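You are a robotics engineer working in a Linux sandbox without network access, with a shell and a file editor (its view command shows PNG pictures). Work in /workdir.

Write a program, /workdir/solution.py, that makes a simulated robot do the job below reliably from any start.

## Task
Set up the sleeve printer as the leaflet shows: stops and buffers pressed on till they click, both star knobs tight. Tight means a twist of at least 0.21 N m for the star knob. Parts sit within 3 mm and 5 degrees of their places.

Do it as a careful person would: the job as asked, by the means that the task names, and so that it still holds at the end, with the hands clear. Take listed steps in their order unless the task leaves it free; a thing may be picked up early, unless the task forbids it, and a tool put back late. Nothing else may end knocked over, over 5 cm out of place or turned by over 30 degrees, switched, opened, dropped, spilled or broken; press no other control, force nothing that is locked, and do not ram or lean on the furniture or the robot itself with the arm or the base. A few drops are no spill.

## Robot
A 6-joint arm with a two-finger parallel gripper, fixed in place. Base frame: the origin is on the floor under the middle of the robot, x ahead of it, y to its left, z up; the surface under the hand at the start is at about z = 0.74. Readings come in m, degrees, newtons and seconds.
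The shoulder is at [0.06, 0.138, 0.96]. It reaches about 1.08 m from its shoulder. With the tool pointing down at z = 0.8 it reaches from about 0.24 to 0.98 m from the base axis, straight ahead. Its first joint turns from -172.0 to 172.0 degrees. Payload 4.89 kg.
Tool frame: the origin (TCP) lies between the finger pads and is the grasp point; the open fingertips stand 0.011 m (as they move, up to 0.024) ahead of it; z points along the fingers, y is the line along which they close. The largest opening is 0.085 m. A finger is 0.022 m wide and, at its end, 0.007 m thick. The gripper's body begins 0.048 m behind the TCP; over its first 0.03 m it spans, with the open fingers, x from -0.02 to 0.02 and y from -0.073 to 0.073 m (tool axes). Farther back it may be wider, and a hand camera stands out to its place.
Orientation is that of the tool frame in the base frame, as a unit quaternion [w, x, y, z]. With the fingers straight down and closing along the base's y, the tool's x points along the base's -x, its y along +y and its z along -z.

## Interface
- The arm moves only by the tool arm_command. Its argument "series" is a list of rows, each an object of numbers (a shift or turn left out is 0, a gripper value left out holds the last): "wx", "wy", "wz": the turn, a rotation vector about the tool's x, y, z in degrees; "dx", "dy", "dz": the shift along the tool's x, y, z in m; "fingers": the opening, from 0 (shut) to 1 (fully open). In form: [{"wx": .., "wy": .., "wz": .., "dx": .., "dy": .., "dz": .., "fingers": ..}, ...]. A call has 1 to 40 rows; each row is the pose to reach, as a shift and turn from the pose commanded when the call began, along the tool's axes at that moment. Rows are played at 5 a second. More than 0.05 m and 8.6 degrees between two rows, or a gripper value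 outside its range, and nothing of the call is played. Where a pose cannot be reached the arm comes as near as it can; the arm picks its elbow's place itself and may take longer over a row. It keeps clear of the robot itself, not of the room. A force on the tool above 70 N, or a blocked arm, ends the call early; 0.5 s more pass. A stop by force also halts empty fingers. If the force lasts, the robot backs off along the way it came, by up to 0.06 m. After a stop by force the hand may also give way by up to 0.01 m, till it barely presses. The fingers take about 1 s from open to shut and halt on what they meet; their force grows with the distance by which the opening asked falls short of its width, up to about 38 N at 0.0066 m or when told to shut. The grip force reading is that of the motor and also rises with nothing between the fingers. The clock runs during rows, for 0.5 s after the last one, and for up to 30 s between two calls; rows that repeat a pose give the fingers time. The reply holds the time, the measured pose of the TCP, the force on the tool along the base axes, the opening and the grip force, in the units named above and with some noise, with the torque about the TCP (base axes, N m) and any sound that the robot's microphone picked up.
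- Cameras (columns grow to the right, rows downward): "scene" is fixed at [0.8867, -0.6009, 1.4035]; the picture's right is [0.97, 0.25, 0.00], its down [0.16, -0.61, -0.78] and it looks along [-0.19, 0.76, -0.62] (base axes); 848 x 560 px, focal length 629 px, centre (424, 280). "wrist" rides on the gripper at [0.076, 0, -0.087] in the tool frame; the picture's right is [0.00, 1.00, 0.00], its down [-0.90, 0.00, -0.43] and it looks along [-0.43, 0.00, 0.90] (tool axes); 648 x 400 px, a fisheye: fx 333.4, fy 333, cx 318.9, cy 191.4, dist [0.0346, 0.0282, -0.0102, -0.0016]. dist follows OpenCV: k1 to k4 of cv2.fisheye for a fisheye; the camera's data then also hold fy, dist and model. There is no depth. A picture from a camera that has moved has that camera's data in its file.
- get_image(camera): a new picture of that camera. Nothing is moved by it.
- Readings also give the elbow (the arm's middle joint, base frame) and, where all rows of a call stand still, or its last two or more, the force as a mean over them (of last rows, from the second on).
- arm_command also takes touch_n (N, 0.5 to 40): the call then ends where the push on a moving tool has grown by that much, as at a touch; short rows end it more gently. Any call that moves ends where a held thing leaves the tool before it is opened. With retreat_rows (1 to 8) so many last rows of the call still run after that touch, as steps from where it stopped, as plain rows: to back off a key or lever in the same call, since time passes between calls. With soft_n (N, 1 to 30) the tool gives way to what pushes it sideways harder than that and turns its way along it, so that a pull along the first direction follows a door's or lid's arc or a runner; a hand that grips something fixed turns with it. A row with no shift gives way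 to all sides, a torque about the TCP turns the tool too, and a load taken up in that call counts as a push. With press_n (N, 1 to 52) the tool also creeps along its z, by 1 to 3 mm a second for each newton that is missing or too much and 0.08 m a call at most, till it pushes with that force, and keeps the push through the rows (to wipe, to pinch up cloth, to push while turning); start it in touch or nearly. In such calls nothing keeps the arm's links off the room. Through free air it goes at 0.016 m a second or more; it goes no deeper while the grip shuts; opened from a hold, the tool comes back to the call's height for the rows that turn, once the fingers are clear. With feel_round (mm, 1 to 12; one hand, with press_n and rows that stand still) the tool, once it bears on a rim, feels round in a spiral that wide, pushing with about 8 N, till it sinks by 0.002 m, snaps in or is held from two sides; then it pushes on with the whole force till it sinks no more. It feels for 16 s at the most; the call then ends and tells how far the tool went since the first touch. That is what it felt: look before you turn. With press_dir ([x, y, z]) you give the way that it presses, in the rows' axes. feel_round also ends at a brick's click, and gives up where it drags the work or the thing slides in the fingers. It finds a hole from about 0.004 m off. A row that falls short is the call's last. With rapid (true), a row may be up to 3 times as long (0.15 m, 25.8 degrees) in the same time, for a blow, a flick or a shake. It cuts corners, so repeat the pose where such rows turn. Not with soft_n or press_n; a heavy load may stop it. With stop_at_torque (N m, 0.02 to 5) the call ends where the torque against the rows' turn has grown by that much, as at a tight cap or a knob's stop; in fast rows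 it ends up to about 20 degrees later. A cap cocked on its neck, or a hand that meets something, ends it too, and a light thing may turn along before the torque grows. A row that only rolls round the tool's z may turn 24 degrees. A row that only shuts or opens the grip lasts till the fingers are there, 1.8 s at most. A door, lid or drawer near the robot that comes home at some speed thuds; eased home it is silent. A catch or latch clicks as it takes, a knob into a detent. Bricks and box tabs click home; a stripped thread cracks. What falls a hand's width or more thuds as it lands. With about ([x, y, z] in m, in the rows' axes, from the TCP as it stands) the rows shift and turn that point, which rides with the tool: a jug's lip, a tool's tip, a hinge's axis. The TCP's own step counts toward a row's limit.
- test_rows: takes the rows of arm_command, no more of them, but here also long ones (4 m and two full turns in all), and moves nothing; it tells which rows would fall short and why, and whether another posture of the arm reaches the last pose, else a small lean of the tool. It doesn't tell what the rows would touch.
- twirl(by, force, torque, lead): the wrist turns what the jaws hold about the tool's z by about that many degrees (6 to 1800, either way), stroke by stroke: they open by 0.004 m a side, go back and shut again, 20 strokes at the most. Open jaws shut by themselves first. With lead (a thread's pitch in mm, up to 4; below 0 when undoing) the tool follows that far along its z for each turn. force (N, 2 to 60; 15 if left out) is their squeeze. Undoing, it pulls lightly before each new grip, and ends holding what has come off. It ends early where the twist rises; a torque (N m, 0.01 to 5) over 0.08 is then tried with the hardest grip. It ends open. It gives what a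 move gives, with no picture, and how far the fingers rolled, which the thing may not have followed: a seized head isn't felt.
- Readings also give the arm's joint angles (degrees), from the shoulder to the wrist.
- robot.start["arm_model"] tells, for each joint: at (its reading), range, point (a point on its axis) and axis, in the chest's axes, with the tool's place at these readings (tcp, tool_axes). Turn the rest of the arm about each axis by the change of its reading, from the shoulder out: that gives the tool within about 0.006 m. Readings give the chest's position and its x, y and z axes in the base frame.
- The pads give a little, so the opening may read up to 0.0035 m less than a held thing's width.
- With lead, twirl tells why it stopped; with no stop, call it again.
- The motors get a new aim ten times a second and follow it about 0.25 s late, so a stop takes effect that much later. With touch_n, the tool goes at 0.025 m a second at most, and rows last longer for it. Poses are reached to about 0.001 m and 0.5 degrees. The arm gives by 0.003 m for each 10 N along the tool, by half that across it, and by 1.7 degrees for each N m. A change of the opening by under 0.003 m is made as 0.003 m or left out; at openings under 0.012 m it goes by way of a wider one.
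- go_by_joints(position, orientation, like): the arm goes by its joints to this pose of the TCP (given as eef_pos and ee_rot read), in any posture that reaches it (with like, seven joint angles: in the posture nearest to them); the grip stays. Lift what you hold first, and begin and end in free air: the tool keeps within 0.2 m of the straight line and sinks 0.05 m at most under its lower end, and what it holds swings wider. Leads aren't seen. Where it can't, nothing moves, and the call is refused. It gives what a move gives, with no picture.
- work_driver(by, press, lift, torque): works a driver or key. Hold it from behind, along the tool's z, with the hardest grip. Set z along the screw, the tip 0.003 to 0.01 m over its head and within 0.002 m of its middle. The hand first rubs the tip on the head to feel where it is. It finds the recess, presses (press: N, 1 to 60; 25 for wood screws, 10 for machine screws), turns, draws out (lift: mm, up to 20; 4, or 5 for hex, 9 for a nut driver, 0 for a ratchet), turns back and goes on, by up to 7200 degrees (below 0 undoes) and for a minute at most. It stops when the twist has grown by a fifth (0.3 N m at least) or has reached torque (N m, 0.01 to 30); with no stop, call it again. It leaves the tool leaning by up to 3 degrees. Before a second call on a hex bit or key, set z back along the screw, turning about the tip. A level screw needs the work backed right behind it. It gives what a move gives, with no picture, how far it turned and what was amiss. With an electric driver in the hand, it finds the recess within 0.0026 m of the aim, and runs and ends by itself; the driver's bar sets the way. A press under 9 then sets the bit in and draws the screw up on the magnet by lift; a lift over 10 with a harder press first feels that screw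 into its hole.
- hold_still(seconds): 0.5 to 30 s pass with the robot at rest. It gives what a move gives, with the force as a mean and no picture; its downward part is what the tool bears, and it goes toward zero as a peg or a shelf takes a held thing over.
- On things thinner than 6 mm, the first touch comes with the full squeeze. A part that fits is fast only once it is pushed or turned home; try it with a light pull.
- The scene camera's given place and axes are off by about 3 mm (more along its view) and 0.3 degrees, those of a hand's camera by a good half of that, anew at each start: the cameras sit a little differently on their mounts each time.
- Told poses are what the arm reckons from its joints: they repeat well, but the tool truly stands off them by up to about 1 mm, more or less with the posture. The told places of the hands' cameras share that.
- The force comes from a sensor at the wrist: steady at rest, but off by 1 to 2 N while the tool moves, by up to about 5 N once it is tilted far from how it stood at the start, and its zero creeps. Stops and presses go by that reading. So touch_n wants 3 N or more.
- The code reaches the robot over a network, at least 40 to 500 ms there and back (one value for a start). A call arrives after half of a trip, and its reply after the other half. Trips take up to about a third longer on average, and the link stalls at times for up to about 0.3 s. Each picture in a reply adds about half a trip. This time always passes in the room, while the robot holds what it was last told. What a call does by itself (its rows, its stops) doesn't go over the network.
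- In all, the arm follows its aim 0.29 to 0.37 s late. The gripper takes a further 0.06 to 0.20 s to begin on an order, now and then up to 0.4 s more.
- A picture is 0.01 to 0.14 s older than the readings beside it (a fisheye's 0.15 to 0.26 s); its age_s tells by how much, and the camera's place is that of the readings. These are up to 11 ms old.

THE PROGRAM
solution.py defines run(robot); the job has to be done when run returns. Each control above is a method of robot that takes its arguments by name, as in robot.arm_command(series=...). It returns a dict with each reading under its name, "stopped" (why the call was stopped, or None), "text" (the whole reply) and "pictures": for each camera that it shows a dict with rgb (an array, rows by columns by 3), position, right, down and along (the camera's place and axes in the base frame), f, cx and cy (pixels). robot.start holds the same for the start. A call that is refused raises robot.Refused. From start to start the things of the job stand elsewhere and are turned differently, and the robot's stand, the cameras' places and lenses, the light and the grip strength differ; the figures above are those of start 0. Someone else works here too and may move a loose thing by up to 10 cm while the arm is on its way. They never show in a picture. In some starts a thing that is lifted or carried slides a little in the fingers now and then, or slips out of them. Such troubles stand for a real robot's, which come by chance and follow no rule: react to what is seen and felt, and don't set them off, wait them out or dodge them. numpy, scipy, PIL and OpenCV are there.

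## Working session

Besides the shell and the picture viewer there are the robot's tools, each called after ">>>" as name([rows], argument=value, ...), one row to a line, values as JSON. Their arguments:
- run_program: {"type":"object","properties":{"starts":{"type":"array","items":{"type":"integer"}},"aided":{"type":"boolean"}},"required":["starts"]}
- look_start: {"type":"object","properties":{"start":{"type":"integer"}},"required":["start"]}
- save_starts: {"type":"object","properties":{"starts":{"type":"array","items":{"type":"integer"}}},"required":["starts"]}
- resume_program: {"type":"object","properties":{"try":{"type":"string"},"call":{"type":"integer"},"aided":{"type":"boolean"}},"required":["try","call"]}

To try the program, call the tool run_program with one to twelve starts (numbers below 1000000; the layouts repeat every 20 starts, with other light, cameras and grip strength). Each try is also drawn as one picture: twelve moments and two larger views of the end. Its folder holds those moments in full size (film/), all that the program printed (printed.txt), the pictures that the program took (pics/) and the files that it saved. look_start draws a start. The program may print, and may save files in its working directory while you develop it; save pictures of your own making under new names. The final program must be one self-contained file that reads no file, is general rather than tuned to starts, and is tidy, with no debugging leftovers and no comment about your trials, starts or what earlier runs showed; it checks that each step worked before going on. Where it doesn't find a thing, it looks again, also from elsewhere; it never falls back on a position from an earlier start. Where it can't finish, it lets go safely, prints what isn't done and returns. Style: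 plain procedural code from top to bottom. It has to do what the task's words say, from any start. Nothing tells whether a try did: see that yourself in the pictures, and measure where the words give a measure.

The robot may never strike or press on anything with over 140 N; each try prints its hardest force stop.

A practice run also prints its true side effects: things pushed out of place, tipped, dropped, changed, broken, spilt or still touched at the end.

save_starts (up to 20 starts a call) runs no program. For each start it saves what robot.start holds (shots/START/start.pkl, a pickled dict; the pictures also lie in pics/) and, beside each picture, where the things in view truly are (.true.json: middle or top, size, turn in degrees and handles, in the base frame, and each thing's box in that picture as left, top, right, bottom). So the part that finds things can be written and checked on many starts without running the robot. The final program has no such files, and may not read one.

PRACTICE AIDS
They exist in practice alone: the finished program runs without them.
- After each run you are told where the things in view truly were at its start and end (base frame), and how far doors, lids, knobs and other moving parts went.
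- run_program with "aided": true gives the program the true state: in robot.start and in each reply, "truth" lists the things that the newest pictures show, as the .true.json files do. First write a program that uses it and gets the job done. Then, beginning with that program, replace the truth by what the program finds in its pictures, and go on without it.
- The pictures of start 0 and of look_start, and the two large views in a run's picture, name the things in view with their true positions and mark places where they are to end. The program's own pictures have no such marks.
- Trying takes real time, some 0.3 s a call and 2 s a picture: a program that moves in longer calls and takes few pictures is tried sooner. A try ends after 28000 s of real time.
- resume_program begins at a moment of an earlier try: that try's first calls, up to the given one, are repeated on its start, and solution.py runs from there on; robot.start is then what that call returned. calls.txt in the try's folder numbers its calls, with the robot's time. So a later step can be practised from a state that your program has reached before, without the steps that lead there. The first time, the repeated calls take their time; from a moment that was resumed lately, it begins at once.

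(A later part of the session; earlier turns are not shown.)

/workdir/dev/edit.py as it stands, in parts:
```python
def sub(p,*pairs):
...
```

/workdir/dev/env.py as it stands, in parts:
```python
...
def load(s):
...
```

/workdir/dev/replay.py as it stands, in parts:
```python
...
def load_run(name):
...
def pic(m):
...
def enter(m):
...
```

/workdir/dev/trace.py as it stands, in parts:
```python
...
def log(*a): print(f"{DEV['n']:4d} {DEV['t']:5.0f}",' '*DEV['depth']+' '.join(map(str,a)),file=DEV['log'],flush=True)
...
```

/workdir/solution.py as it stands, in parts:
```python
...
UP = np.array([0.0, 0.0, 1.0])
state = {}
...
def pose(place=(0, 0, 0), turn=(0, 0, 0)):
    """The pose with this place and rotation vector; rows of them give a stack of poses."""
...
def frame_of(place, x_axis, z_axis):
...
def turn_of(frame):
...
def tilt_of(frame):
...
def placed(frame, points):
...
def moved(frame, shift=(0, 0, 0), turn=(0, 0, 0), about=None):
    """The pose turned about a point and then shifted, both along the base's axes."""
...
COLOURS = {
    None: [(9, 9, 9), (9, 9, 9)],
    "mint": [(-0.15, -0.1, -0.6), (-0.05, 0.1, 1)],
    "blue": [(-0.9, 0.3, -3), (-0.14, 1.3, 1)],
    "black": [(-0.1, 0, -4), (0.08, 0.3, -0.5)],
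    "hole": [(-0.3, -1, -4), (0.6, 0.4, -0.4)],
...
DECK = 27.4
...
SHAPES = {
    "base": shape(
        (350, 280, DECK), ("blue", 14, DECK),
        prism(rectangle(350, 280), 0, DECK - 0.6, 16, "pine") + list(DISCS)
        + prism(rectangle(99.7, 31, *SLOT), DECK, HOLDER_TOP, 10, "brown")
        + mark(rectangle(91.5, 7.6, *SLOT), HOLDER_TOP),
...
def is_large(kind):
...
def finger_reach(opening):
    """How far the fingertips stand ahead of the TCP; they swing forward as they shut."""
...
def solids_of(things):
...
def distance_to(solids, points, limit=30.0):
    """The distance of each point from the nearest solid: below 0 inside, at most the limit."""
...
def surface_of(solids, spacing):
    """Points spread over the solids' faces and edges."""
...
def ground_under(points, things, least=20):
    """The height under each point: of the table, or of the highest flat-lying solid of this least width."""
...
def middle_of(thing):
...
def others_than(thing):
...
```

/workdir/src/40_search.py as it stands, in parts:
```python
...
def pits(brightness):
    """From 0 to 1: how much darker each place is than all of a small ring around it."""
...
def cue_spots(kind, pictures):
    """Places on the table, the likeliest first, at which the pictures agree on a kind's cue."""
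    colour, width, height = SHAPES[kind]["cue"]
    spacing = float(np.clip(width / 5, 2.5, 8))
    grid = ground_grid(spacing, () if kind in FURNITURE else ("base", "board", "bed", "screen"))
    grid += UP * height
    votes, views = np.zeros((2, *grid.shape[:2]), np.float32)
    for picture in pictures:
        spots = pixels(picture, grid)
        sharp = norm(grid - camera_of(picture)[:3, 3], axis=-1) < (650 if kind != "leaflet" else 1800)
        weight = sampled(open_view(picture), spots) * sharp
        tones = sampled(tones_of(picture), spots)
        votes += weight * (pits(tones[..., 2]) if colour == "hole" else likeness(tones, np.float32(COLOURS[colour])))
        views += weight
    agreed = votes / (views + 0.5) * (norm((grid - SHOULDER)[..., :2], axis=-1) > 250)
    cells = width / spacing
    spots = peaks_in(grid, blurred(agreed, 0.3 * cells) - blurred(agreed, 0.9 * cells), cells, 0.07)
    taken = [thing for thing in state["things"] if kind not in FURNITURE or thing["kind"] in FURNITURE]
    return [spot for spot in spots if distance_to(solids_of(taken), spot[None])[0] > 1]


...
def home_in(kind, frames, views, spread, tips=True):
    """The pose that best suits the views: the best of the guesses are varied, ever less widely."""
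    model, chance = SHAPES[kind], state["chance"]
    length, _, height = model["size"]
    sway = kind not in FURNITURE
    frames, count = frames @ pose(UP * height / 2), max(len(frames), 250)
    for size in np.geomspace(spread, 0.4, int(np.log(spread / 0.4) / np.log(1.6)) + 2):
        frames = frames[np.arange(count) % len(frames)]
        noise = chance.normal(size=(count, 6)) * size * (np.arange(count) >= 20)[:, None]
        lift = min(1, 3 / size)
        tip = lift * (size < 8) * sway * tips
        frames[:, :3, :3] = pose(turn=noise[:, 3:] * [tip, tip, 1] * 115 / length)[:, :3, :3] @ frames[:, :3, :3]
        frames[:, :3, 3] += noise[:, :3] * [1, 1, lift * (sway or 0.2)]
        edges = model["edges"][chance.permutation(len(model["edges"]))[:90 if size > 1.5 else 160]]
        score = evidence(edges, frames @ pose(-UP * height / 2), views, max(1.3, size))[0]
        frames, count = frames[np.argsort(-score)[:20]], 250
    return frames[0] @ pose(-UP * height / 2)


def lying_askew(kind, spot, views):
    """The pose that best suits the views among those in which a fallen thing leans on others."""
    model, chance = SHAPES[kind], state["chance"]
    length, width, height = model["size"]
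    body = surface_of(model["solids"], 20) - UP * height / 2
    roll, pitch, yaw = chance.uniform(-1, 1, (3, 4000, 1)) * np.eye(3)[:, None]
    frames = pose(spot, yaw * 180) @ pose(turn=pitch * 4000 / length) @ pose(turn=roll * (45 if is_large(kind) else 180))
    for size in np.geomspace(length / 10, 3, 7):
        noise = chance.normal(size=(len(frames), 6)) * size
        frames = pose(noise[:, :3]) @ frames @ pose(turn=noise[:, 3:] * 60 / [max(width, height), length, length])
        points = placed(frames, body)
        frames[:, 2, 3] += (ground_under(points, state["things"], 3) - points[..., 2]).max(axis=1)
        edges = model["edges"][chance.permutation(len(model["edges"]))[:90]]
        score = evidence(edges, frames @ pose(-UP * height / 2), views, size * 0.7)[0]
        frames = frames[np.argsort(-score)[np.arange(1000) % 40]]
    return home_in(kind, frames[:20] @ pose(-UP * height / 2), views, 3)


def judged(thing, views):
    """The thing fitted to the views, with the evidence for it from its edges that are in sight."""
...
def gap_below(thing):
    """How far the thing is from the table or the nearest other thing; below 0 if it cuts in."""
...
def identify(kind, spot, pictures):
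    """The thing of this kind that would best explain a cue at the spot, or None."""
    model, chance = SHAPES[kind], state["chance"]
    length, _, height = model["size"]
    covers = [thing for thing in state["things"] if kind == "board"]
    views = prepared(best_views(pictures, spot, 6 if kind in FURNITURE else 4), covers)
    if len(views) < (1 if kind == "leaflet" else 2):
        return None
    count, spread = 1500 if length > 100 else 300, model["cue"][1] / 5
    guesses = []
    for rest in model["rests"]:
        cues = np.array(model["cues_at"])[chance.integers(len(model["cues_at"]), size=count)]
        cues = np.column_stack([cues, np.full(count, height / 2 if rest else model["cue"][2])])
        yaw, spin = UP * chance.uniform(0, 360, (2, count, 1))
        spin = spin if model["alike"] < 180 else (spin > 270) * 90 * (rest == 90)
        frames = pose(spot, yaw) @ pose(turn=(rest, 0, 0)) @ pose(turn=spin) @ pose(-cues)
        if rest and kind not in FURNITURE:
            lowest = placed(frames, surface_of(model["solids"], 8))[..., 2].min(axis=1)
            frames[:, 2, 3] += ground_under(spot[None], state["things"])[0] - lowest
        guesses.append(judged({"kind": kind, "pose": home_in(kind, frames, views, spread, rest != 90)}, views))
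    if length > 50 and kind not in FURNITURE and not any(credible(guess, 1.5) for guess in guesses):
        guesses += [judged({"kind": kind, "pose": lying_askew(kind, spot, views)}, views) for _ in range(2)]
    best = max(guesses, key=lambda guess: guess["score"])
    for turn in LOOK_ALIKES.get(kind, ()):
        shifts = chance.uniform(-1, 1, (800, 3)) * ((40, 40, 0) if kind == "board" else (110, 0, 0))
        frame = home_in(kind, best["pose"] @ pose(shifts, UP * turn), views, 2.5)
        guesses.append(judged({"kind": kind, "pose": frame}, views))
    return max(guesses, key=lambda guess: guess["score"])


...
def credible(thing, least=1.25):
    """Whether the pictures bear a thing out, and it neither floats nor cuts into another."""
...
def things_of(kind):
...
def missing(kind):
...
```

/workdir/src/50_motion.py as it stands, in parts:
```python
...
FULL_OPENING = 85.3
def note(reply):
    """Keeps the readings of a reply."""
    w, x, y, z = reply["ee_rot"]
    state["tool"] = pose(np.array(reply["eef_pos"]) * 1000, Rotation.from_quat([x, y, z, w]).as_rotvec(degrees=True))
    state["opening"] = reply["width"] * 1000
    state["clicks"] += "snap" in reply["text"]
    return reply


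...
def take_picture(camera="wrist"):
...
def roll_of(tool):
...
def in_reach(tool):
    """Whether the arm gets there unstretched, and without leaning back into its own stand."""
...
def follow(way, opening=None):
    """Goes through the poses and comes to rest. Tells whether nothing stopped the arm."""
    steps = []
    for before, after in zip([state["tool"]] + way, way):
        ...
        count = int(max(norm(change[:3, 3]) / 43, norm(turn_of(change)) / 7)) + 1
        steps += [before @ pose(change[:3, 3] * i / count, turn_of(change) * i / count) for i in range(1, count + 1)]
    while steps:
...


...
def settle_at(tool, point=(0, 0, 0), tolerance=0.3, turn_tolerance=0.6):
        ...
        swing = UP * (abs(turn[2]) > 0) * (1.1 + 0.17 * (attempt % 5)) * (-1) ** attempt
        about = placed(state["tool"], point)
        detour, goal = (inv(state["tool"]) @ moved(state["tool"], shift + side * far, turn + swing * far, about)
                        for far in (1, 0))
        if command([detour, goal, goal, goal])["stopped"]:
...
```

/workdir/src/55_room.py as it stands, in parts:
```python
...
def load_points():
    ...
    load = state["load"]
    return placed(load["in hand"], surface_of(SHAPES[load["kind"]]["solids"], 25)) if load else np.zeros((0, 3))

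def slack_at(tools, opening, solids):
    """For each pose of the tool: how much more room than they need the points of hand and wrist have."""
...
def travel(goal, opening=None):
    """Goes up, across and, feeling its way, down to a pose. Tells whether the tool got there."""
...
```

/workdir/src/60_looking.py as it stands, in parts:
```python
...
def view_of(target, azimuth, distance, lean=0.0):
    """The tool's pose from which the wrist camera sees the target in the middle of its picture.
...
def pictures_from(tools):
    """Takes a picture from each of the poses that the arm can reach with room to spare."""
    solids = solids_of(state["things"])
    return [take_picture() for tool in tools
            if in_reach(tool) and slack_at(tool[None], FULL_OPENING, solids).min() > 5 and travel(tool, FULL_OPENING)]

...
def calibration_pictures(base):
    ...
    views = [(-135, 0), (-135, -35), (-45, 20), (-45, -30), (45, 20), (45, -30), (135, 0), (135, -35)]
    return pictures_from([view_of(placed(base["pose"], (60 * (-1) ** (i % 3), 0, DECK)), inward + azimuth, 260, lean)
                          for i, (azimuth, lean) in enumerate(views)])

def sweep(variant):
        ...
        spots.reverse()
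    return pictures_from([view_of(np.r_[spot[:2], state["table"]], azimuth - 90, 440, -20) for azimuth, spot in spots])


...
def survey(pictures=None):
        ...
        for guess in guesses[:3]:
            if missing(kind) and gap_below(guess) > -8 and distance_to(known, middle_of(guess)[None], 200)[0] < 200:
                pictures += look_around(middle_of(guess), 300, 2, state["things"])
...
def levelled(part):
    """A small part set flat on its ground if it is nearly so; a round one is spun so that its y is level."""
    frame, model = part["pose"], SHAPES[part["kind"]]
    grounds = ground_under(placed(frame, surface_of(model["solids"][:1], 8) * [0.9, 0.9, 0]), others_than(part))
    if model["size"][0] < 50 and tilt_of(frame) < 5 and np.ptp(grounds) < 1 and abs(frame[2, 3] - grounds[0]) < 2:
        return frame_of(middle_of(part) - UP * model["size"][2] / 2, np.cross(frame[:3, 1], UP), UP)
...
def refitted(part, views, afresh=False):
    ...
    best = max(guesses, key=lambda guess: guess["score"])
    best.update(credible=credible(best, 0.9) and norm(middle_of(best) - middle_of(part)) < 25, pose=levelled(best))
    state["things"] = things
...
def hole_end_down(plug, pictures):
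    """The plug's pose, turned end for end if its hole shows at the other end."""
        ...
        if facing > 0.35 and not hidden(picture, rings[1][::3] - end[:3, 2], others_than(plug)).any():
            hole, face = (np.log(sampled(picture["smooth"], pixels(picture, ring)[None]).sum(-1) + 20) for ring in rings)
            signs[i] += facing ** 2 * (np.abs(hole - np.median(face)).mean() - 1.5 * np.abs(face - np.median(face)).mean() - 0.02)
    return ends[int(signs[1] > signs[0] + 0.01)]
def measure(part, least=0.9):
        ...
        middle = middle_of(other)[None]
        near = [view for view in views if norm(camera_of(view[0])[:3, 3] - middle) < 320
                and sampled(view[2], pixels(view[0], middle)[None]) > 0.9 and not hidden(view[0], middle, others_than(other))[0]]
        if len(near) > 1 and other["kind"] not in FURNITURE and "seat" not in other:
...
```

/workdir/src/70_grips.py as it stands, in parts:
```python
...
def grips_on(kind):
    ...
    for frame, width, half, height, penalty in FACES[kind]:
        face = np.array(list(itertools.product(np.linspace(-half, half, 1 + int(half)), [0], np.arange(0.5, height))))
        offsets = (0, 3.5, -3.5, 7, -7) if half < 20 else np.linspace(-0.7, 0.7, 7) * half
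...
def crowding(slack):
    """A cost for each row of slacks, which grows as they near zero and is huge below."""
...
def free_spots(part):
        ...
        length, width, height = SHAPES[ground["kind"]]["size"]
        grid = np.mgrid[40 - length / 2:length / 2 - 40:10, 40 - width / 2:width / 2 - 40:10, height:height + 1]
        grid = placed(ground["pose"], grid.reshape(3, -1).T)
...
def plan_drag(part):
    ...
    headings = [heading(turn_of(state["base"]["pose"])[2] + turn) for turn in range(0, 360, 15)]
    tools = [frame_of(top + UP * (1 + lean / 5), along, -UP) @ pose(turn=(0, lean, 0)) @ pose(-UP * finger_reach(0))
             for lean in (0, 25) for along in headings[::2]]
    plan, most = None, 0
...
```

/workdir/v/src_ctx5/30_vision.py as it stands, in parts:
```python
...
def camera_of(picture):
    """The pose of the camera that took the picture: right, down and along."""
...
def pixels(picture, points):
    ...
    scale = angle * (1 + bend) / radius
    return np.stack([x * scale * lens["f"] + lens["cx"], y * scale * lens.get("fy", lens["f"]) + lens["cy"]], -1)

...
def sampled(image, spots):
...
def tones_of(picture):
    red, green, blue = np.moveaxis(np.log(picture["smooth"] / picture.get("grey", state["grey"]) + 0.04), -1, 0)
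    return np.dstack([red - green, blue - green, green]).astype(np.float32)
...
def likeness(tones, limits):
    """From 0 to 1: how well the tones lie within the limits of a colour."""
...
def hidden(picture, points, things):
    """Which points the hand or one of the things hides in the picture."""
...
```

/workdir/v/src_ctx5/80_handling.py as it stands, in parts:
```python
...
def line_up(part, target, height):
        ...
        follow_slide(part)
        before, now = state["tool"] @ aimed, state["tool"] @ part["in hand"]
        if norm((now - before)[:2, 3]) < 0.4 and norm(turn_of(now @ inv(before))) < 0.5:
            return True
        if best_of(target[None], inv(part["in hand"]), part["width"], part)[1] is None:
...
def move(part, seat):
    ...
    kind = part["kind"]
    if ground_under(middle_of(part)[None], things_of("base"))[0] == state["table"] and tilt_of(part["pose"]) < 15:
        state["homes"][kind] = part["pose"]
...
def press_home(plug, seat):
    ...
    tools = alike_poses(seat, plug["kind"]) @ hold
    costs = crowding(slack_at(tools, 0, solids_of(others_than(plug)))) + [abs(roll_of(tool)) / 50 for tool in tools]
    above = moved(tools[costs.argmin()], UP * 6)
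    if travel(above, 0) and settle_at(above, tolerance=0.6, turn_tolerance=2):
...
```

```bash
cd /workdir; python3 - <<'E'
exec(open('/workdir/dev/edit.py').read())
sub('src/30_vision.py',
('''    return np.stack([x * scale * lens["f"] + lens["cx"], y * scale * lens.get("fy", lens["f"]) + lens["cy"]], -1)''',
'''    column, row = x * scale * lens["f"], y * scale * lens.get("fy", lens["f"])
    return np.stack([column + lens["cx"], row + lens["cy"]], -1)'''),
('''    red, green, blue = np.moveaxis(np.log(picture["smooth"] / picture.get("grey", state["grey"]) + 0.04), -1, 0)''',
'''    grey = picture.get("grey", state["grey"])
    red, green, blue = np.moveaxis(np.log(picture["smooth"] / grey + 0.04), -1, 0)'''))
sub('src/40_search.py',
('''        votes += weight * (pits(tones[..., 2]) if colour == "hole" else likeness(tones, np.float32(COLOURS[colour])))
        views += weight''','''        shown = pits(tones[..., 2]) if colour == "hole" else likeness(tones, np.float32(COLOURS[colour]))
        votes += weight * shown
        views += weight'''),
('''        frames[:, :3, :3] = pose(turn=noise[:, 3:] * [tip, tip, 1] * 115 / length)[:, :3, :3] @ frames[:, :3, :3]''',
'''        turns = pose(turn=noise[:, 3:] * [tip, tip, 1] * 115 / length)
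        frames[:, :3, :3] = turns[:, :3, :3] @ frames[:, :3, :3]'''),
('''    roll, pitch, yaw = chance.uniform(-1, 1, (3, 4000, 1)) * np.eye(3)[:, None]
    frames = pose(spot, yaw * 180) @ pose(turn=pitch * 4000 / length) @ pose(turn=roll * (45 if is_large(kind) else 180))''',
'''    limits = np.diag([45 if is_large(kind) else 180, 4000 / length, 180])
    roll, pitch, yaw = chance.uniform(-1, 1, (3, 4000, 1)) * limits[:, None]
    frames = pose(spot, yaw) @ pose(turn=pitch) @ pose(turn=roll)'''),
('''        frames = pose(noise[:, :3]) @ frames @ pose(turn=noise[:, 3:] * 60 / [max(width, height), length, length])''',
'''        turns = pose(turn=noise[:, 3:] * 60 / [max(width, height), length, length])
        frames = pose(noise[:, :3]) @ frames @ turns'''),
('''        guesses.append(judged({"kind": kind, "pose": home_in(kind, frames, views, spread, rest != 90)}, views))''',
'''        frame = home_in(kind, frames, views, spread, tips=rest != 90)
        guesses.append(judged({"kind": kind, "pose": frame}, views))'''))
sub('src/50_motion.py',
('''    state["tool"] = pose(np.array(reply["eef_pos"]) * 1000, Rotation.from_quat([x, y, z, w]).as_rotvec(degrees=True))''',
'''    turn = Rotation.from_quat([x, y, z, w]).as_rotvec(degrees=True)
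    state["tool"] = pose(np.array(reply["eef_pos"]) * 1000, turn)'''),
('''        steps += [before @ pose(change[:3, 3] * i / count, turn_of(change) * i / count) for i in range(1, count + 1)]''',
'''        shares = np.arange(1, count + 1)[:, None] / count
        steps += list(before @ pose(change[:3, 3] * shares, turn_of(change) * shares))'''),
('''        about = placed(state["tool"], point)
        detour, goal = (inv(state["tool"]) @ moved(state["tool"], shift + side * far, turn + swing * far, about)
                        for far in (1, 0))''','''        now = state["tool"]
        detour, goal = (inv(now) @ moved(now, shift + side * far, turn + swing * far, placed(now, point))
                        for far in (1, 0))'''))
sub('src/55_room.py',
('''    return placed(load["in hand"], surface_of(SHAPES[load["kind"]]["solids"], 25)) if load else np.zeros((0, 3))''',
'''    if load is None:
        return np.zeros((0, 3))
    return placed(load["in hand"], surface_of(SHAPES[load["kind"]]["solids"], 25))'''))
sub('src/60_looking.py',
('''    return [take_picture() for tool in tools
            if in_reach(tool) and slack_at(tool[None], FULL_OPENING, solids).min() > 5 and travel(tool, FULL_OPENING)]''',
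'''    usable = [tool for tool in tools if in_reach(tool) and slack_at(tool[None], FULL_OPENING, solids).min() > 5]
    return [take_picture() for tool in usable if travel(tool, FULL_OPENING)]'''.replace('''    usable = [tool for tool in tools if in_reach(tool) and slack_at(tool[None], FULL_OPENING, solids).min() > 5]''','''    usable = [tool for tool in filter(in_reach, tools) if slack_at(tool[None], FULL_OPENING, solids).min() > 5]''').replace('filter(in_reach, tools) if slack','filter(in_reach, tools)\n              if slack')),
('''    return pictures_from([view_of(placed(base["pose"], (60 * (-1) ** (i % 3), 0, DECK)), inward + azimuth, 260, lean)
                          for i, (azimuth, lean) in enumerate(views)])''',
'''    targets = placed(base["pose"], [(60 * (-1) ** (i % 3), 0, DECK) for i in range(len(views))])
    return pictures_from([view_of(target, inward + azimuth, 260, lean)
                          for target, (azimuth, lean) in zip(targets, views)])'''),
('''    return pictures_from([view_of(np.r_[spot[:2], state["table"]], azimuth - 90, 440, -20) for azimuth, spot in spots])''',
'''    return pictures_from([view_of(np.r_[spot[:2], state["table"]], azimuth - 90, 440, -20)
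                          for azimuth, spot in spots])'''),
('''            if missing(kind) and gap_below(guess) > -8 and distance_to(known, middle_of(guess)[None], 200)[0] < 200:''',
'''            near = distance_to(known, middle_of(guess)[None], 200)[0] < 200
            if near and missing(kind) and gap_below(guess) > -8:'''),
('''    grounds = ground_under(placed(frame, surface_of(model["solids"][:1], 8) * [0.9, 0.9, 0]), others_than(part))
    if model["size"][0] < 50 and tilt_of(frame) < 5 and np.ptp(grounds) < 1 and abs(frame[2, 3] - grounds[0]) < 2:''',
'''    underside = placed(frame, surface_of(model["solids"][:1], 8) * [0.9, 0.9, 0])
    grounds = ground_under(underside, others_than(part))
    grounded = np.ptp(grounds) < 1 and abs(frame[2, 3] - grounds[0]) < 2
    if model["size"][0] < 50 and tilt_of(frame) < 5 and grounded:'''),
('''    best.update(credible=credible(best, 0.9) and norm(middle_of(best) - middle_of(part)) < 25, pose=levelled(best))''',
'''    best["credible"] = credible(best, 0.9) and norm(middle_of(best) - middle_of(part)) < 25
    best["pose"] = levelled(best)'''),
('''            hole, face = (np.log(sampled(picture["smooth"], pixels(picture, ring)[None]).sum(-1) + 20) for ring in rings)
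            signs[i] += facing ** 2 * (np.abs(hole - np.median(face)).mean() - 1.5 * np.abs(face - np.median(face)).mean() - 0.02)''',
'''            tones = np.log(sampled(picture["smooth"], pixels(picture, np.array(rings))).sum(-1) + 20)
            hole, face = np.abs(tones - np.median(tones[1])).mean(axis=1)
            signs[i] += facing ** 2 * (hole - 1.5 * face - 0.02)'''),
('''        near = [view for view in views if norm(camera_of(view[0])[:3, 3] - middle) < 320
                and sampled(view[2], pixels(view[0], middle)[None]) > 0.9 and not hidden(view[0], middle, others_than(other))[0]]''',
'''        near = [(picture, tones, mask) for picture, tones, mask in views
                if norm(camera_of(picture)[:3, 3] - middle) < 320
                and sampled(mask, pixels(picture, middle)[None]) > 0.9
                and not hidden(picture, middle, others_than(other))[0]]'''))
sub('src/70_grips.py',
('''        face = np.array(list(itertools.product(np.linspace(-half, half, 1 + int(half)), [0], np.arange(0.5, height))))''',
'''        face = np.array([(x, 0, z) for x in np.linspace(-half, half, 1 + int(half))
                         for z in np.arange(0.5, height)])'''),
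('''        grid = np.mgrid[40 - length / 2:length / 2 - 40:10, 40 - width / 2:width / 2 - 40:10, height:height + 1]''',
'''        x, y = length / 2 - 40, width / 2 - 40
        grid = np.mgrid[-x:x:10, -y:y:10, height:height + 1]'''),
('''    tools = [frame_of(top + UP * (1 + lean / 5), along, -UP) @ pose(turn=(0, lean, 0)) @ pose(-UP * finger_reach(0))
             for lean in (0, 25) for along in headings[::2]]''',
'''    tools = [frame_of(top + UP * (1 + lean / 5), along, -UP) @ pose(turn=(0, lean, 0))
             @ pose(-UP * finger_reach(0)) for lean in (0, 25) for along in headings[::2]]'''))
sub('src/80_handling.py',
('''    if ground_under(middle_of(part)[None], things_of("base"))[0] == state["table"] and tilt_of(part["pose"]) < 15:''',
'''    off_base = ground_under(middle_of(part)[None], things_of("base"))[0] == state["table"]
    if off_base and tilt_of(part["pose"]) < 15:'''),
('''    costs = crowding(slack_at(tools, 0, solids_of(others_than(plug)))) + [abs(roll_of(tool)) / 50 for tool in tools]''',
'''    costs = crowding(slack_at(tools, 0, solids_of(others_than(plug))))
    costs += [abs(roll_of(tool)) / 50 for tool in tools]'''))
E
awk 'length>110 {print FILENAME":"FNR": "$0}' src/*.py; ./build.sh dev/trace.py; python3 -m pyflakes solution.py 2>&1 | head; python3 - <<'E'
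exec(open('/workdir/dev/replay.py').read())
M=load_run('018_start42'); Q=[m for m in M if m['label']=='measure stop'][:3]; enter(Q[-1]); p=min(things_of('stop'),key=lambda t:norm(middle_of(t)-Q[0]['tool'][:3,3]))
print(tilt_of(hole_end_down(p,[pic(m) for m in Q])))
E
```

```text
1663 solution.py
python3.13: No module named pyflakes
0.569454801530601
```

>>> run_program(starts=[100,101,102,103,104,105,106,107,108,109,110,111])

```text
start 100: the program ran to its end; ended at 1976 s after 722 calls; force stops 0; side effects: none; picture: runs/021_start100/film.png
truly, at the start (base frame, m): printer base middle [0.605, 0.216, 0.765], turned -45.0 degrees; printing bed middle [0.452, 0.429, 0.755], turned 52.0 degrees; orange screen middle [0.297, 0.562, 0.757], turned 46.0 degrees; clamp plate middle [0.977, 0.045, 0.75], turned -168.0 degrees; clamp plate middle [0.781, -0.099, 0.75], turned -75.0 degrees; small squeegee middle [0.887, 0.11, 0.788], turned -45.0 degrees; blank sleeve pack middle [0.914, -0.115, 0.756], turned -132.0 degrees; register stop middle [0.752, -0.157, 0.749], turned -117.0 degrees; register stop middle [0.88, -0.019, 0.755], turned -20.0 degrees; register stop middle [0.926, 0.014, 0.755], turned -175.0 degrees; rubber buffer middle [0.632, -0.057, 0.749], turned 141.0 degrees; rubber buffer middle [0.839, -0.035, 0.756], turned 159.0 degrees; star knob middle [0.817, 0.058, 0.758], turned -170.0 degrees; star knob middle [0.87, 0.028, 0.758], turned 135.0 degrees; screen board middle [0.38, 0.486, 0.743], turned -38.0 degrees; hinge plate middle [0.684, 0.296, 0.787], turned to -0.0 degrees (shut 0.0, open 100.0)
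truly, at the end (base frame, m): printer base middle [0.605, 0.216, 0.765], turned -45.0 degrees; orange screen middle [0.631, 0.243, 0.798], turned -45.0 degrees; clamp plate middle [0.612, 0.351, 0.814], turned 135.0 degrees; clamp plate middle [0.739, 0.223, 0.814], turned -45.0 degrees; small squeegee middle [0.623, 0.065, 0.809], turned -45.0 degrees; blank sleeve pack middle [0.501, 0.186, 0.777], turned 135.0 degrees; rubber buffer middle [0.499, 0.287, 0.777], turned 55.0 degrees; rubber buffer middle [0.676, 0.11, 0.777], turned 169.0 degrees; star knob middle [0.612, 0.35, 0.83], turned 177.0 degrees; star knob middle [0.739, 0.223, 0.83], turned 116.0 degrees; press parts board middle [0.841, -0.014, 0.754], turned -45.0 degrees
truly, parts that move: hinge plate turns from 0 (shut) to 100 (open) degrees: -0 at the start, -0 to -0 on the way, -0 at the end
The printer is set up.

start 101: the program ran to its end; ended at 2015 s after 681 calls; force stops 0; side effects: none; picture: runs/021_start101/film.png
truly, at the start (base frame, m): printer base middle [0.675, 0.145, 0.765], turned -45.0 degrees; printing bed middle [0.512, 0.343, 0.755], turned 47.0 degrees; orange screen middle [0.36, 0.424, 0.757], turned 47.0 degrees; clamp plate middle [0.814, -0.039, 0.75], turned -25.0 degrees; clamp plate middle [0.847, -0.091, 0.75], turned -160.0 degrees; small squeegee middle [0.958, 0.039, 0.788], turned -45.0 degrees; blank sleeve pack middle [0.96, -0.161, 0.756], turned 45.0 degrees; register stop middle [1.036, -0.028, 0.755], turned -11.0 degrees; register stop middle [0.814, -0.151, 0.755], turned -99.0 degrees; register stop middle [0.839, -0.2, 0.755], turned -159.0 degrees; rubber buffer middle [0.748, -0.154, 0.75], turned 38.0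 degrees; rubber buffer middle [0.87, -0.158, 0.756], turned 161.0 degrees; star knob middle [0.859, 0.001, 0.758], turned -149.0 degrees; star knob middle [0.924, -0.03, 0.758], turned -64.0 degrees; press parts board middle [0.912, -0.085, 0.754], turned -45.0 degrees
truly, at the end (base frame, m): printer base middle [0.675, 0.145, 0.765], turned -45.0 degrees; orange screen middle [0.702, 0.172, 0.798], turned -45.0 degrees; clamp plate middle [0.683, 0.28, 0.814], turned -45.0 degrees; clamp plate middle [0.809, 0.152, 0.814], turned 135.0 degrees; small squeegee middle [0.693, -0.006, 0.809], turned -45.0 degrees; blank sleeve pack middle [0.572, 0.115, 0.777], turned -45.0 degrees; star knob middle [0.683, 0.28, 0.83], turned -124.0 degrees; star knob middle [0.81, 0.152, 0.83], turned -128.0 degrees; press parts board middle [0.912, -0.085, 0.754], turned -45.0 degrees; hinge plate middle [0.755, 0.225, 0.787], turned to -0.0 degrees (shut 0.0, open 100.0)
truly, parts that move: hinge plate turns from 0 (shut) to 100 (open) degrees: -0 at the start, -0 to -0 on the way, -0 at the end
The printer is set up.

start 102: the program ran to its end; ended at 1937 s after 652 calls; force stops 0; side effects: none; picture: runs/021_start102/film.png
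truly, at the start (base frame, m): printer base middle [0.64, 0.039, 0.765], turned -45.0 degrees; printing bed middle [0.457, 0.244, 0.755], turned 33.0 degrees; orange screen middle [0.336, 0.396, 0.757], turned -136.0 degrees; clamp plate middle [0.816, -0.152, 0.75], turned -43.0 degrees; clamp plate middle [0.874, -0.207, 0.75], turned -43.0 degrees; small squeegee middle [0.928, -0.077, 0.788], turned -43.0 degrees; blank sleeve pack middle [1.008, -0.244, 0.756], turned 18.0 degrees; register stop middle [0.744, -0.236, 0.755], turned -32.0 degrees; register stop middle [0.945, -0.162, 0.755], turned -46.0 degrees; register stop middle [0.798, -0.297, 0.755], turned 127.0 degrees; rubber buffer middle [0.796, -0.187, 0.756], turned -176.0 degrees; rubber buffer middle [0.842, -0.275, 0.756], turned 107.0 degrees; star knob middle [0.855, -0.119, 0.758], turned 92.0 degrees; star knob middle [0.891, -0.156, 0.758], turned 143.0 degrees; hinge plate middle [0.72, 0.119, 0.787], turned to -0.0 degrees (shut 0.0, open 100.0); press parts board middle [0.886, -0.202, 0.754], turned -43.0 degrees
truly, at the end (base frame, m): printer base middle [0.64, 0.039, 0.765], turned -45.0 degrees; orange screen middle [0.668, 0.065, 0.798], turned -45.0 degrees; clamp plate middle [0.647, 0.174, 0.814], turned -45.0 degrees; clamp plate middle [0.774, 0.047, 0.814], turned -45.0 degrees; small squeegee middle [0.659, -0.112, 0.809], turned -45.0 degrees; blank sleeve pack middle [0.538, 0.009, 0.777], turned -45.0 degrees; star knob middle [0.647, 0.174, 0.83], turned 176.0 degrees; star knob middle [0.775, 0.046, 0.83], turned 116.0 degrees; hinge plate middle [0.72, 0.119, 0.787], turned to -0.0 degrees (shut 0.0, open 100.0); press parts board middle [0.886, -0.202, 0.754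], turned -43.0 degrees
truly, parts that move: hinge plate turns from 0 (shut) to 100 (open) degrees: -0 at the start, -0 to -0 on the way, -0 at the end
The printer is set up.

start 103: the program ran to its end; ended at 2156 s after 764 calls; force stops 0; side effects: none; picture: runs/021_start103/film.png
truly, at the start (base frame, m): printer base middle [0.569, 0.11, 0.765], turned -45.0 degrees; printing bed middle [0.428, 0.311, 0.755], turned 49.0 degrees; orange screen middle [0.245, 0.416, 0.757], turned 84.0 degrees; clamp plate middle [0.733, -0.084, 0.75], turned -47.0 degrees; clamp plate middle [0.788, -0.142, 0.75], turned -47.0 degrees; small squeegee middle [0.85, -0.015, 0.788], turned -47.0 degrees; blank sleeve pack middle [0.833, -0.253, 0.756], turned -143.0 degrees; register stop middle [0.651, -0.116, 0.755], turned -74.0 degrees; register stop middle [0.712, -0.17, 0.755], turned -93.0 degrees; register stop middle [0.794, -0.096, 0.755], turned 119.0 degrees; rubber buffer middle [0.945, -0.091, 0.756], turned -180.0 degrees; rubber buffer middle [0.838, -0.164, 0.756], turned 136.0 degrees; star knob middle [0.773, -0.022, 0.758], turned -160.0 degrees; star knob middle [0.882, -0.089, 0.758], turned -154.0 degrees; hinge plate middle [0.649, 0.189, 0.787], turned to -0.0 degrees (shut 0.0, open 100.0); printer leaflet middle [0.757, 0.391, 0.873], turned -48.0 degrees
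truly, at the end (base frame, m): printer base middle [0.569, 0.109, 0.765], turned -45.0 degrees; orange screen middle [0.596, 0.137, 0.798], turned -45.0 degrees; clamp plate middle [0.576, 0.244, 0.814], turned -45.0 degrees; clamp plate middle [0.703, 0.117, 0.814], turned -45.0 degrees; small squeegee middle [0.587, -0.041, 0.809], turned -45.0 degrees; blank sleeve pack middle [0.466, 0.08, 0.777], turned 135.0 degrees; rubber buffer middle [0.64, 0.004, 0.777], turned -149.0 degrees; rubber buffer middle [0.463, 0.18, 0.777], turned 160.0 degrees; star knob middle [0.576, 0.244, 0.83], turned 171.0 degrees; star knob middle [0.704, 0.117, 0.83], turned -66.0 degrees; press parts board middle [0.8, -0.138, 0.754], turned -47.0 degrees
truly, parts that move: hinge plate turns from 0 (shut) to 100 (open) degrees: -0 at the start, -0 to -0 on the way, -0 at the end
The printer is set up.

start 104: the program ran to its end; ended at 2665 s after 1016 calls; force stops 0; side effects: none; picture: runs/021_start104/film.png
truly, at the start (base frame, m): printer base middle [0.675, 0.145, 0.765], turned -45.0 degrees; printing bed middle [0.535, 0.336, 0.755], turned 47.0 degrees; orange screen middle [0.385, 0.508, 0.757], turned 106.0 degrees; clamp plate middle [0.885, 0.045, 0.75], turned 119.0 degrees; clamp plate middle [0.922, -0.099, 0.75], turned -82.0 degrees; small squeegee middle [0.958, 0.039, 0.788], turned -45.0 degrees; blank sleeve pack middle [0.96, -0.161, 0.756], turned 45.0 degrees; register stop middle [1.018, -0.016, 0.755], turned -30.0 degrees; register stop middle [0.839, -0.187, 0.755], turned -16.0 degrees; register stop middle [0.865, -0.143, 0.755], turned 12.0 degrees; rubber buffer middle [0.775, -0.18, 0.75], turned -126.0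 degrees; rubber buffer middle [0.815, -0.117, 0.756], turned 48.0 degrees; star knob middle [0.751, -0.117, 0.758], turned 35.0 degrees; star knob middle [0.924, -0.012, 0.758], turned -70.0 degrees; screen board middle [0.467, 0.398, 0.743], turned -43.0 degrees
truly, at the end (base frame, m): printer base middle [0.675, 0.145, 0.765], turned -45.0 degrees; orange screen middle [0.703, 0.172, 0.798], turned -45.0 degrees; clamp plate middle [0.683, 0.279, 0.814], turned 135.0 degrees; clamp plate middle [0.81, 0.152, 0.814], turned -45.0 degrees; small squeegee middle [0.693, -0.006, 0.809], turned -45.0 degrees; blank sleeve pack middle [0.572, 0.115, 0.777], turned -45.0 degrees; star knob middle [0.81, 0.152, 0.83], turned 55.0 degrees; star knob middle [0.683, 0.28, 0.83], turned -123.0 degrees; press parts board middle [0.912, -0.085, 0.754], turned -45.0 degrees; hinge plate middle [0.755, 0.225, 0.787], turned to -0.0 degrees (shut 0.0, open 100.0)
truly, parts that move: hinge plate turns from 0 (shut) to 100 (open) degrees: -0 at the start, -0 to -0 on the way, -0 at the end
The printer is set up.

start 105: the program ran to its end; ended at 2042 s after 733 calls; force stops 0; side effects: none; picture: runs/021_start105/film.png
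truly, at the start (base frame, m): printer base middle [0.65, 0.046, 0.765], turned 133.0 degrees; printing bed middle [0.524, 0.316, 0.755], turned 46.0 degrees; orange screen middle [0.432, 0.481, 0.757], turned 54.0 degrees; clamp plate middle [0.844, -0.104, 0.75], turned -45.0 degrees; clamp plate middle [0.9, -0.161, 0.75], turned -45.0 degrees; small squeegee middle [0.958, -0.032, 0.788], turned -45.0 degrees; blank sleeve pack middle [0.933, -0.251, 0.756], turned 36.0 degrees; register stop middle [0.757, -0.177, 0.755], turned 135.0 degrees; register stop middle [0.821, -0.217, 0.755], turned -47.0 degrees; register stop middle [1.006, -0.115, 0.755], turned -156.0 degrees; rubber buffer middle [0.831, -0.158, 0.756], turned 147.0 degrees; rubber buffer middle [0.791, -0.231, 0.756], turned 39.0 degrees; star knob middle [0.887, -0.06, 0.758], turned 135.0 degrees; star knob middle [0.94, -0.113, 0.758], turned 135.0 degrees; hinge plate middle [0.567, -0.031, 0.787], turned to -0.0 degrees (shut 0.0, open 100.0)
truly, at the end (base frame, m): printer base middle [0.65, 0.046, 0.765], turned 133.0 degrees; orange screen middle [0.621, 0.02, 0.798], turned 133.0 degrees; clamp plate middle [0.637, -0.089, 0.814], turned -47.0 degrees; clamp plate middle [0.515, 0.043, 0.814], turned -47.0 degrees; small squeegee middle [0.636, 0.198, 0.809], turned -47.0 degrees; blank sleeve pack middle [0.754, 0.072, 0.777], turned -47.0 degrees; register stop middle [0.719, -0.083, 0.777], turned 113.0 degrees; star knob middle [0.638, -0.088, 0.83], turned 52.0 degrees; star knob middle [0.515, 0.043, 0.83], turned 112.0 degrees; hinge plate middle [0.567, -0.031, 0.787], turned to -0.0 degrees (shut 0.0, open 100.0); printer leaflet middle [0.919, 0.275, 0.873], turned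 -54.0 degrees; screen board middle [0.458, 0.381, 0.743], turned -44.0 degrees
truly, parts that move: hinge plate turns from 0 (shut) to 100 (open) degrees: -0 at the start, -0 to 0.1 on the way, -0 at the end
The printer is set up.

start 106: the program ran to its end; ended at 2204 s after 808 calls; force stops 0; side effects: none; picture: runs/021_start106/film.png
truly, at the start (base frame, m): printer base middle [0.64, 0.11, 0.765], turned -45.0 degrees; printing bed middle [0.502, 0.301, 0.755], turned 44.0 degrees; orange screen middle [0.405, 0.4, 0.757], turned 44.0 degrees; clamp plate middle [0.808, -0.069, 0.75], turned -45.0 degrees; clamp plate middle [0.878, -0.158, 0.75], turned 133.0 degrees; small squeegee middle [0.923, 0.004, 0.788], turned -45.0 degrees; blank sleeve pack middle [1.013, -0.143, 0.756], turned -142.0 degrees; register stop middle [0.855, -0.015, 0.755], turned 126.0 degrees; register stop middle [0.759, -0.179, 0.755], turned 135.0 degrees; register stop middle [0.829, -0.206, 0.755], turned 176.0 degrees; rubber buffer middle [0.699, -0.186, 0.749], turned 134.0 degrees; rubber buffer middle [0.82, -0.139, 0.756], turned -49.0 degrees; star knob middle [0.761, -0.116, 0.758], turned 62.0 degrees; star knob middle [0.928, -0.077, 0.758], turned 70.0 degrees; screen board middle [0.437, 0.367, 0.743], turned -46.0 degrees; hinge plate middle [0.72, 0.189, 0.787], turned to -0.0 degrees (shut 0.0, open 100.0)
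truly, at the end (base frame, m): printer base middle [0.64, 0.11, 0.765], turned -45.0 degrees; orange screen middle [0.667, 0.137, 0.798], turned -45.0 degrees; clamp plate middle [0.648, 0.244, 0.814], turned -45.0 degrees; clamp plate middle [0.775, 0.118, 0.814], turned 134.0 degrees; small squeegee middle [0.659, -0.042, 0.809], turned -45.0 degrees; blank sleeve pack middle [0.536, 0.08, 0.777], turned 135.0 degrees; star knob middle [0.647, 0.244, 0.83], turned 56.0 degrees; star knob middle [0.775, 0.117, 0.83], turned -6.0 degrees; press parts board middle [0.877, -0.12, 0.754], turned -45.0 degrees; hinge plate middle [0.72, 0.189, 0.787], turned to -0.0 degrees (shut 0.0, open 100.0)
truly, parts that move: hinge plate turns from 0 (shut) to 100 (open) degrees: -0 at the start, -0 to -0 on the way, -0 at the end
The printer is set up.

start 107: the program ran to its end; ended at 2182 s after 702 calls; force stops 0; side effects: none; picture: runs/021_start107/film.png
truly, at the start (base frame, m): printer base middle [0.64, 0.18, 0.765], turned -45.0 degrees; printing bed middle [0.458, 0.393, 0.755], turned 46.0 degrees; orange screen middle [0.36, 0.49, 0.757], turned 46.0 degrees; clamp plate middle [1.015, 0.009, 0.75], turned 83.0 degrees; clamp plate middle [0.829, -0.112, 0.75], turned 168.0 degrees; small squeegee middle [0.923, 0.074, 0.788], turned -45.0 degrees; blank sleeve pack middle [0.925, -0.126, 0.756], turned 45.0 degrees; register stop middle [0.789, -0.204, 0.749], turned 160.0 degrees; register stop middle [0.783, -0.131, 0.755], turned -139.0 degrees; register stop middle [0.868, -0.043, 0.755], turned 48.0 degrees; rubber buffer middle [0.807, 0.016, 0.756], turned 122.0 degrees; rubber buffer middle [0.798, -0.069, 0.756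], turned 135.0 degrees; star knob middle [0.851, 0.068, 0.758], turned -101.0 degrees; star knob middle [0.88, 0.016, 0.758], turned 114.0 degrees; hinge plate middle [0.72, 0.26, 0.787], turned to -0.0 degrees (shut 0.0, open 100.0); screen board middle [0.393, 0.458, 0.743], turned -44.0 degrees
truly, at the end (base frame, m): printer base middle [0.64, 0.18, 0.765], turned -45.0 degrees; orange screen middle [0.667, 0.208, 0.798], turned -45.0 degrees; clamp plate middle [0.775, 0.188, 0.814], turned 135.0 degrees; clamp plate middle [0.648, 0.315, 0.814], turned 134.0 degrees; small squeegee middle [0.658, 0.029, 0.809], turned -45.0 degrees; blank sleeve pack middle [0.537, 0.151, 0.777], turned -45.0 degrees; rubber buffer middle [0.534, 0.251, 0.777], turned 139.0 degrees; rubber buffer middle [0.711, 0.075, 0.777], turned 158.0 degrees; star knob middle [0.647, 0.315, 0.83], turned -125.0 degrees; star knob middle [0.775, 0.188, 0.83], turned 55.0 degrees; press parts board middle [0.877, -0.05, 0.754], turned -45.0 degrees
truly, parts that move: hinge plate turns from 0 (shut) to 100 (open) degrees: -0 at the start, -0 to -0 on the way, -0 at the end
The printer is set up.

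start 108: the program ran to its end; ended at 1979 s after 687 calls; force stops 0; side effects: none; picture: runs/021_start108/film.png
truly, at the start (base frame, m): printer base middle [0.499, 0.18, 0.765], turned -45.0 degrees; printing bed middle [0.306, 0.351, 0.755], turned 40.0 degrees; orange screen middle [0.177, 0.515, 0.757], turned -81.0 degrees; clamp plate middle [0.62, 0.001, 0.75], turned -50.0 degrees; clamp plate middle [0.723, -0.054, 0.75], turned -45.0 degrees; small squeegee middle [0.781, 0.074, 0.788], turned -45.0 degrees; blank sleeve pack middle [0.766, -0.149, 0.756], turned 43.0 degrees; register stop middle [0.537, -0.091, 0.749], turned 133.0 degrees; register stop middle [0.617, -0.108, 0.755], turned 135.0 degrees; register stop middle [0.703, -0.092, 0.755], turned -60.0 degrees; rubber buffer middle [0.614, -0.057, 0.756], turned 70.0 degrees; rubber buffer middle [0.744, -0.098, 0.756], turned 33.0 degrees; star knob middle [0.743, 0.045, 0.758], turned 112.0 degrees; star knob middle [0.801, -0.021, 0.758], turned 88.0 degrees; screen board middle [0.248, 0.421, 0.743], turned -50.0 degrees; hinge plate middle [0.578, 0.26, 0.787], turned to -0.0 degrees (shut 0.0, open 100.0)
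truly, at the end (base frame, m): printer base middle [0.498, 0.18, 0.765], turned -45.0 degrees; orange screen middle [0.525, 0.208, 0.798], turned -45.0 degrees; clamp plate middle [0.507, 0.315, 0.814], turned -45.0 degrees; clamp plate middle [0.633, 0.187, 0.814], turned -45.0 degrees; small squeegee middle [0.517, 0.028, 0.809], turned -45.0 degrees; blank sleeve pack middle [0.396, 0.151, 0.777], turned -45.0 degrees; rubber buffer middle [0.393, 0.251, 0.777], turned 98.0 degrees; rubber buffer middle [0.57, 0.075, 0.777], turned 54.0 degrees; star knob middle [0.506, 0.315, 0.83], turned 54.0 degrees; star knob middle [0.633, 0.188, 0.83], turned 54.0 degrees; press parts board middle [0.735, -0.05, 0.754], turned -45.0 degrees
truly, parts that move: hinge plate turns from 0 (shut) to 100 (open) degrees: -0 at the start, -0 to -0 on the way, -0 at the end
The printer is set up.

start 109: the program ran to its end; ended at 2202 s after 831 calls; force stops 0; side effects: none; picture: runs/021_start109/film.png
truly, at the start (base frame, m): printer base middle [0.605, 0.145, 0.765], turned -45.0 degrees; printing bed middle [0.413, 0.33, 0.755], turned 43.0 degrees; orange screen middle [0.308, 0.408, 0.757], turned -143.0 degrees; clamp plate middle [0.83, -0.247, 0.75], turned -87.0 degrees; clamp plate middle [0.823, -0.068, 0.75], turned -48.0 degrees; small squeegee middle [0.887, 0.039, 0.788], turned -45.0 degrees; blank sleeve pack middle [0.957, -0.142, 0.756], turned 93.0 degrees; register stop middle [0.762, -0.054, 0.755], turned 99.0 degrees; register stop middle [0.723, -0.144, 0.755], turned 135.0 degrees; register stop middle [0.761, -0.181, 0.755], turned 135.0 degrees; rubber buffer middle [0.677, -0.048, 0.752], turned 25.0 degrees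; rubber buffer middle [0.792, -0.134, 0.756], turned -172.0 degrees; star knob middle [0.795, 0.025, 0.758], turned 163.0 degrees; star knob middle [0.87, -0.042, 0.758], turned 135.0 degrees; hinge plate middle [0.684, 0.225, 0.787], turned to -0.0 degrees (shut 0.0, open 100.0); printer leaflet middle [0.815, 0.393, 0.873], turned -49.0 degrees
truly, at the end (base frame, m): printer base middle [0.604, 0.145, 0.765], turned -45.0 degrees; orange screen middle [0.631, 0.172, 0.798], turned -45.0 degrees; clamp plate middle [0.739, 0.152, 0.814], turned -45.0 degrees; clamp plate middle [0.611, 0.28, 0.814], turned -45.0 degrees; small squeegee middle [0.623, -0.007, 0.809], turned -45.0 degrees; blank sleeve pack middle [0.502, 0.116, 0.777], turned 135.0 degrees; rubber buffer middle [0.676, 0.039, 0.777], turned 51.0 degrees; rubber buffer middle [0.499, 0.216, 0.777], turned -142.0 degrees; star knob middle [0.612, 0.28, 0.83], turned 175.0 degrees; star knob middle [0.739, 0.153, 0.83], turned 115.0 degrees; press parts board middle [0.841, -0.085, 0.754], turned -45.0 degrees
truly, parts that move: hinge plate turns from 0 (shut) to 100 (open) degrees: -0 at the start, -0 to -0 on the way, -0 at the end
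The printer is set up.

start 110: the program ran to its end; ended at 2200 s after 784 calls; force stops 0; side effects: none; picture: runs/021_start110/film.png
truly, at the start (base frame, m): printer base middle [0.605, 0.286, 0.765], turned -45.0 degrees; printing bed middle [0.441, 0.483, 0.755], turned 44.0 degrees; orange screen middle [0.338, 0.673, 0.757], turned -151.0 degrees; clamp plate middle [0.749, 0.111, 0.75], turned 27.0 degrees; clamp plate middle [0.829, 0.052, 0.75], turned -45.0 degrees; small squeegee middle [0.887, 0.18, 0.788], turned -45.0 degrees; blank sleeve pack middle [0.89, -0.02, 0.756], turned 45.0 degrees; register stop middle [0.68, 0.066, 0.755], turned -152.0 degrees; register stop middle [0.93, 0.117, 0.755], turned 48.0 degrees; register stop middle [0.793, -0.028, 0.755], turned 6.0 degrees; rubber buffer middle [0.782, 0.199, 0.749], turned 40.0 degrees; rubber buffer middle [0.776, 0.023, 0.756], turned -113.0 degrees; star knob middle [0.817, 0.152, 0.758], turned 135.0 degrees; star knob middle [0.903, 0.076, 0.758], turned 147.0 degrees; screen board middle [0.377, 0.548, 0.743], turned -46.0 degrees; hinge plate middle [0.684, 0.366, 0.787], turned to -0.0 degrees (shut 0.0, open 100.0)
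truly, at the end (base frame, m): printer base middle [0.605, 0.286, 0.765], turned -45.0 degrees; orange screen middle [0.632, 0.313, 0.798], turned -45.0 degrees; clamp plate middle [0.612, 0.421, 0.814], turned -45.0 degrees; clamp plate middle [0.739, 0.294, 0.814], turned -45.0 degrees; small squeegee middle [0.623, 0.135, 0.809], turned -45.0 degrees; blank sleeve pack middle [0.501, 0.256, 0.777], turned -45.0 degrees; rubber buffer middle [0.676, 0.181, 0.777], turned 37.0 degrees; rubber buffer middle [0.499, 0.357, 0.777], turned -76.0 degrees; star knob middle [0.612, 0.421, 0.83], turned 114.0 degrees; star knob middle [0.739, 0.294, 0.83], turned 170.0 degrees; press parts board middle [0.841, 0.057, 0.754], turned -45.0 degrees
truly, parts that move: hinge plate turns from 0 (shut) to 100 (open) degrees: -0 at the start, -0 to -0 on the way, -0 at the end
The printer is set up.

start 111: the program ran to its end; ended at 2580 s after 852 calls; force stops 0; side effects: none; picture: runs/021_start111/film.png
truly, at the start (base frame, m): printer base middle [0.64, 0.18, 0.765], turned -45.0 degrees; printing bed middle [0.478, 0.425, 0.755], turned 40.0 degrees; orange screen middle [0.298, 0.465, 0.757], turned -145.0 degrees; clamp plate middle [0.793, -0.011, 0.75], turned 31.0 degrees; clamp plate middle [0.88, -0.068, 0.75], turned 127.0 degrees; small squeegee middle [0.923, 0.074, 0.788], turned -45.0 degrees; blank sleeve pack middle [1.02, 0.009, 0.756], turned 55.0 degrees; register stop middle [0.786, -0.203, 0.749], turned -61.0 degrees; register stop middle [0.833, -0.089, 0.755], turned 33.0 degrees; register stop middle [0.862, -0.114, 0.755], turned 119.0 degrees; rubber buffer middle [0.673, -0.054, 0.749], turned -139.0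 degrees; rubber buffer middle [0.781, -0.15, 0.756], turned -148.0 degrees; star knob middle [0.825, 0.1, 0.754], turned 48.0 degrees; star knob middle [0.88, 0.008, 0.758], turned 48.0 degrees; hinge plate middle [0.72, 0.26, 0.787], turned to -0.0 degrees (shut 0.0, open 100.0); screen board middle [0.38, 0.454, 0.743], turned -44.0 degrees
truly, at the end (base frame, m): printer base middle [0.64, 0.18, 0.765], turned -45.0 degrees; orange screen middle [0.667, 0.208, 0.798], turned -45.0 degrees; clamp plate middle [0.648, 0.315, 0.814], turned -45.0 degrees; clamp plate middle [0.775, 0.188, 0.814], turned 135.0 degrees; small squeegee middle [0.659, 0.029, 0.809], turned -45.0 degrees; blank sleeve pack middle [0.537, 0.15, 0.777], turned -45.0 degrees; star knob middle [0.775, 0.188, 0.83], turned -5.0 degrees; star knob middle [0.647, 0.315, 0.83], turned -4.0 degrees; press parts board middle [0.877, -0.05, 0.754], turned -45.0 degrees; hinge plate middle [0.72, 0.26, 0.787], turned to -0.0 degrees (shut 0.0, open 100.0)
truly, parts that move: hinge plate turns from 0 (shut) to 100 (open) degrees: -0 at the start, -0 to -0 on the way, -0 at the end
The printer is set up.
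```

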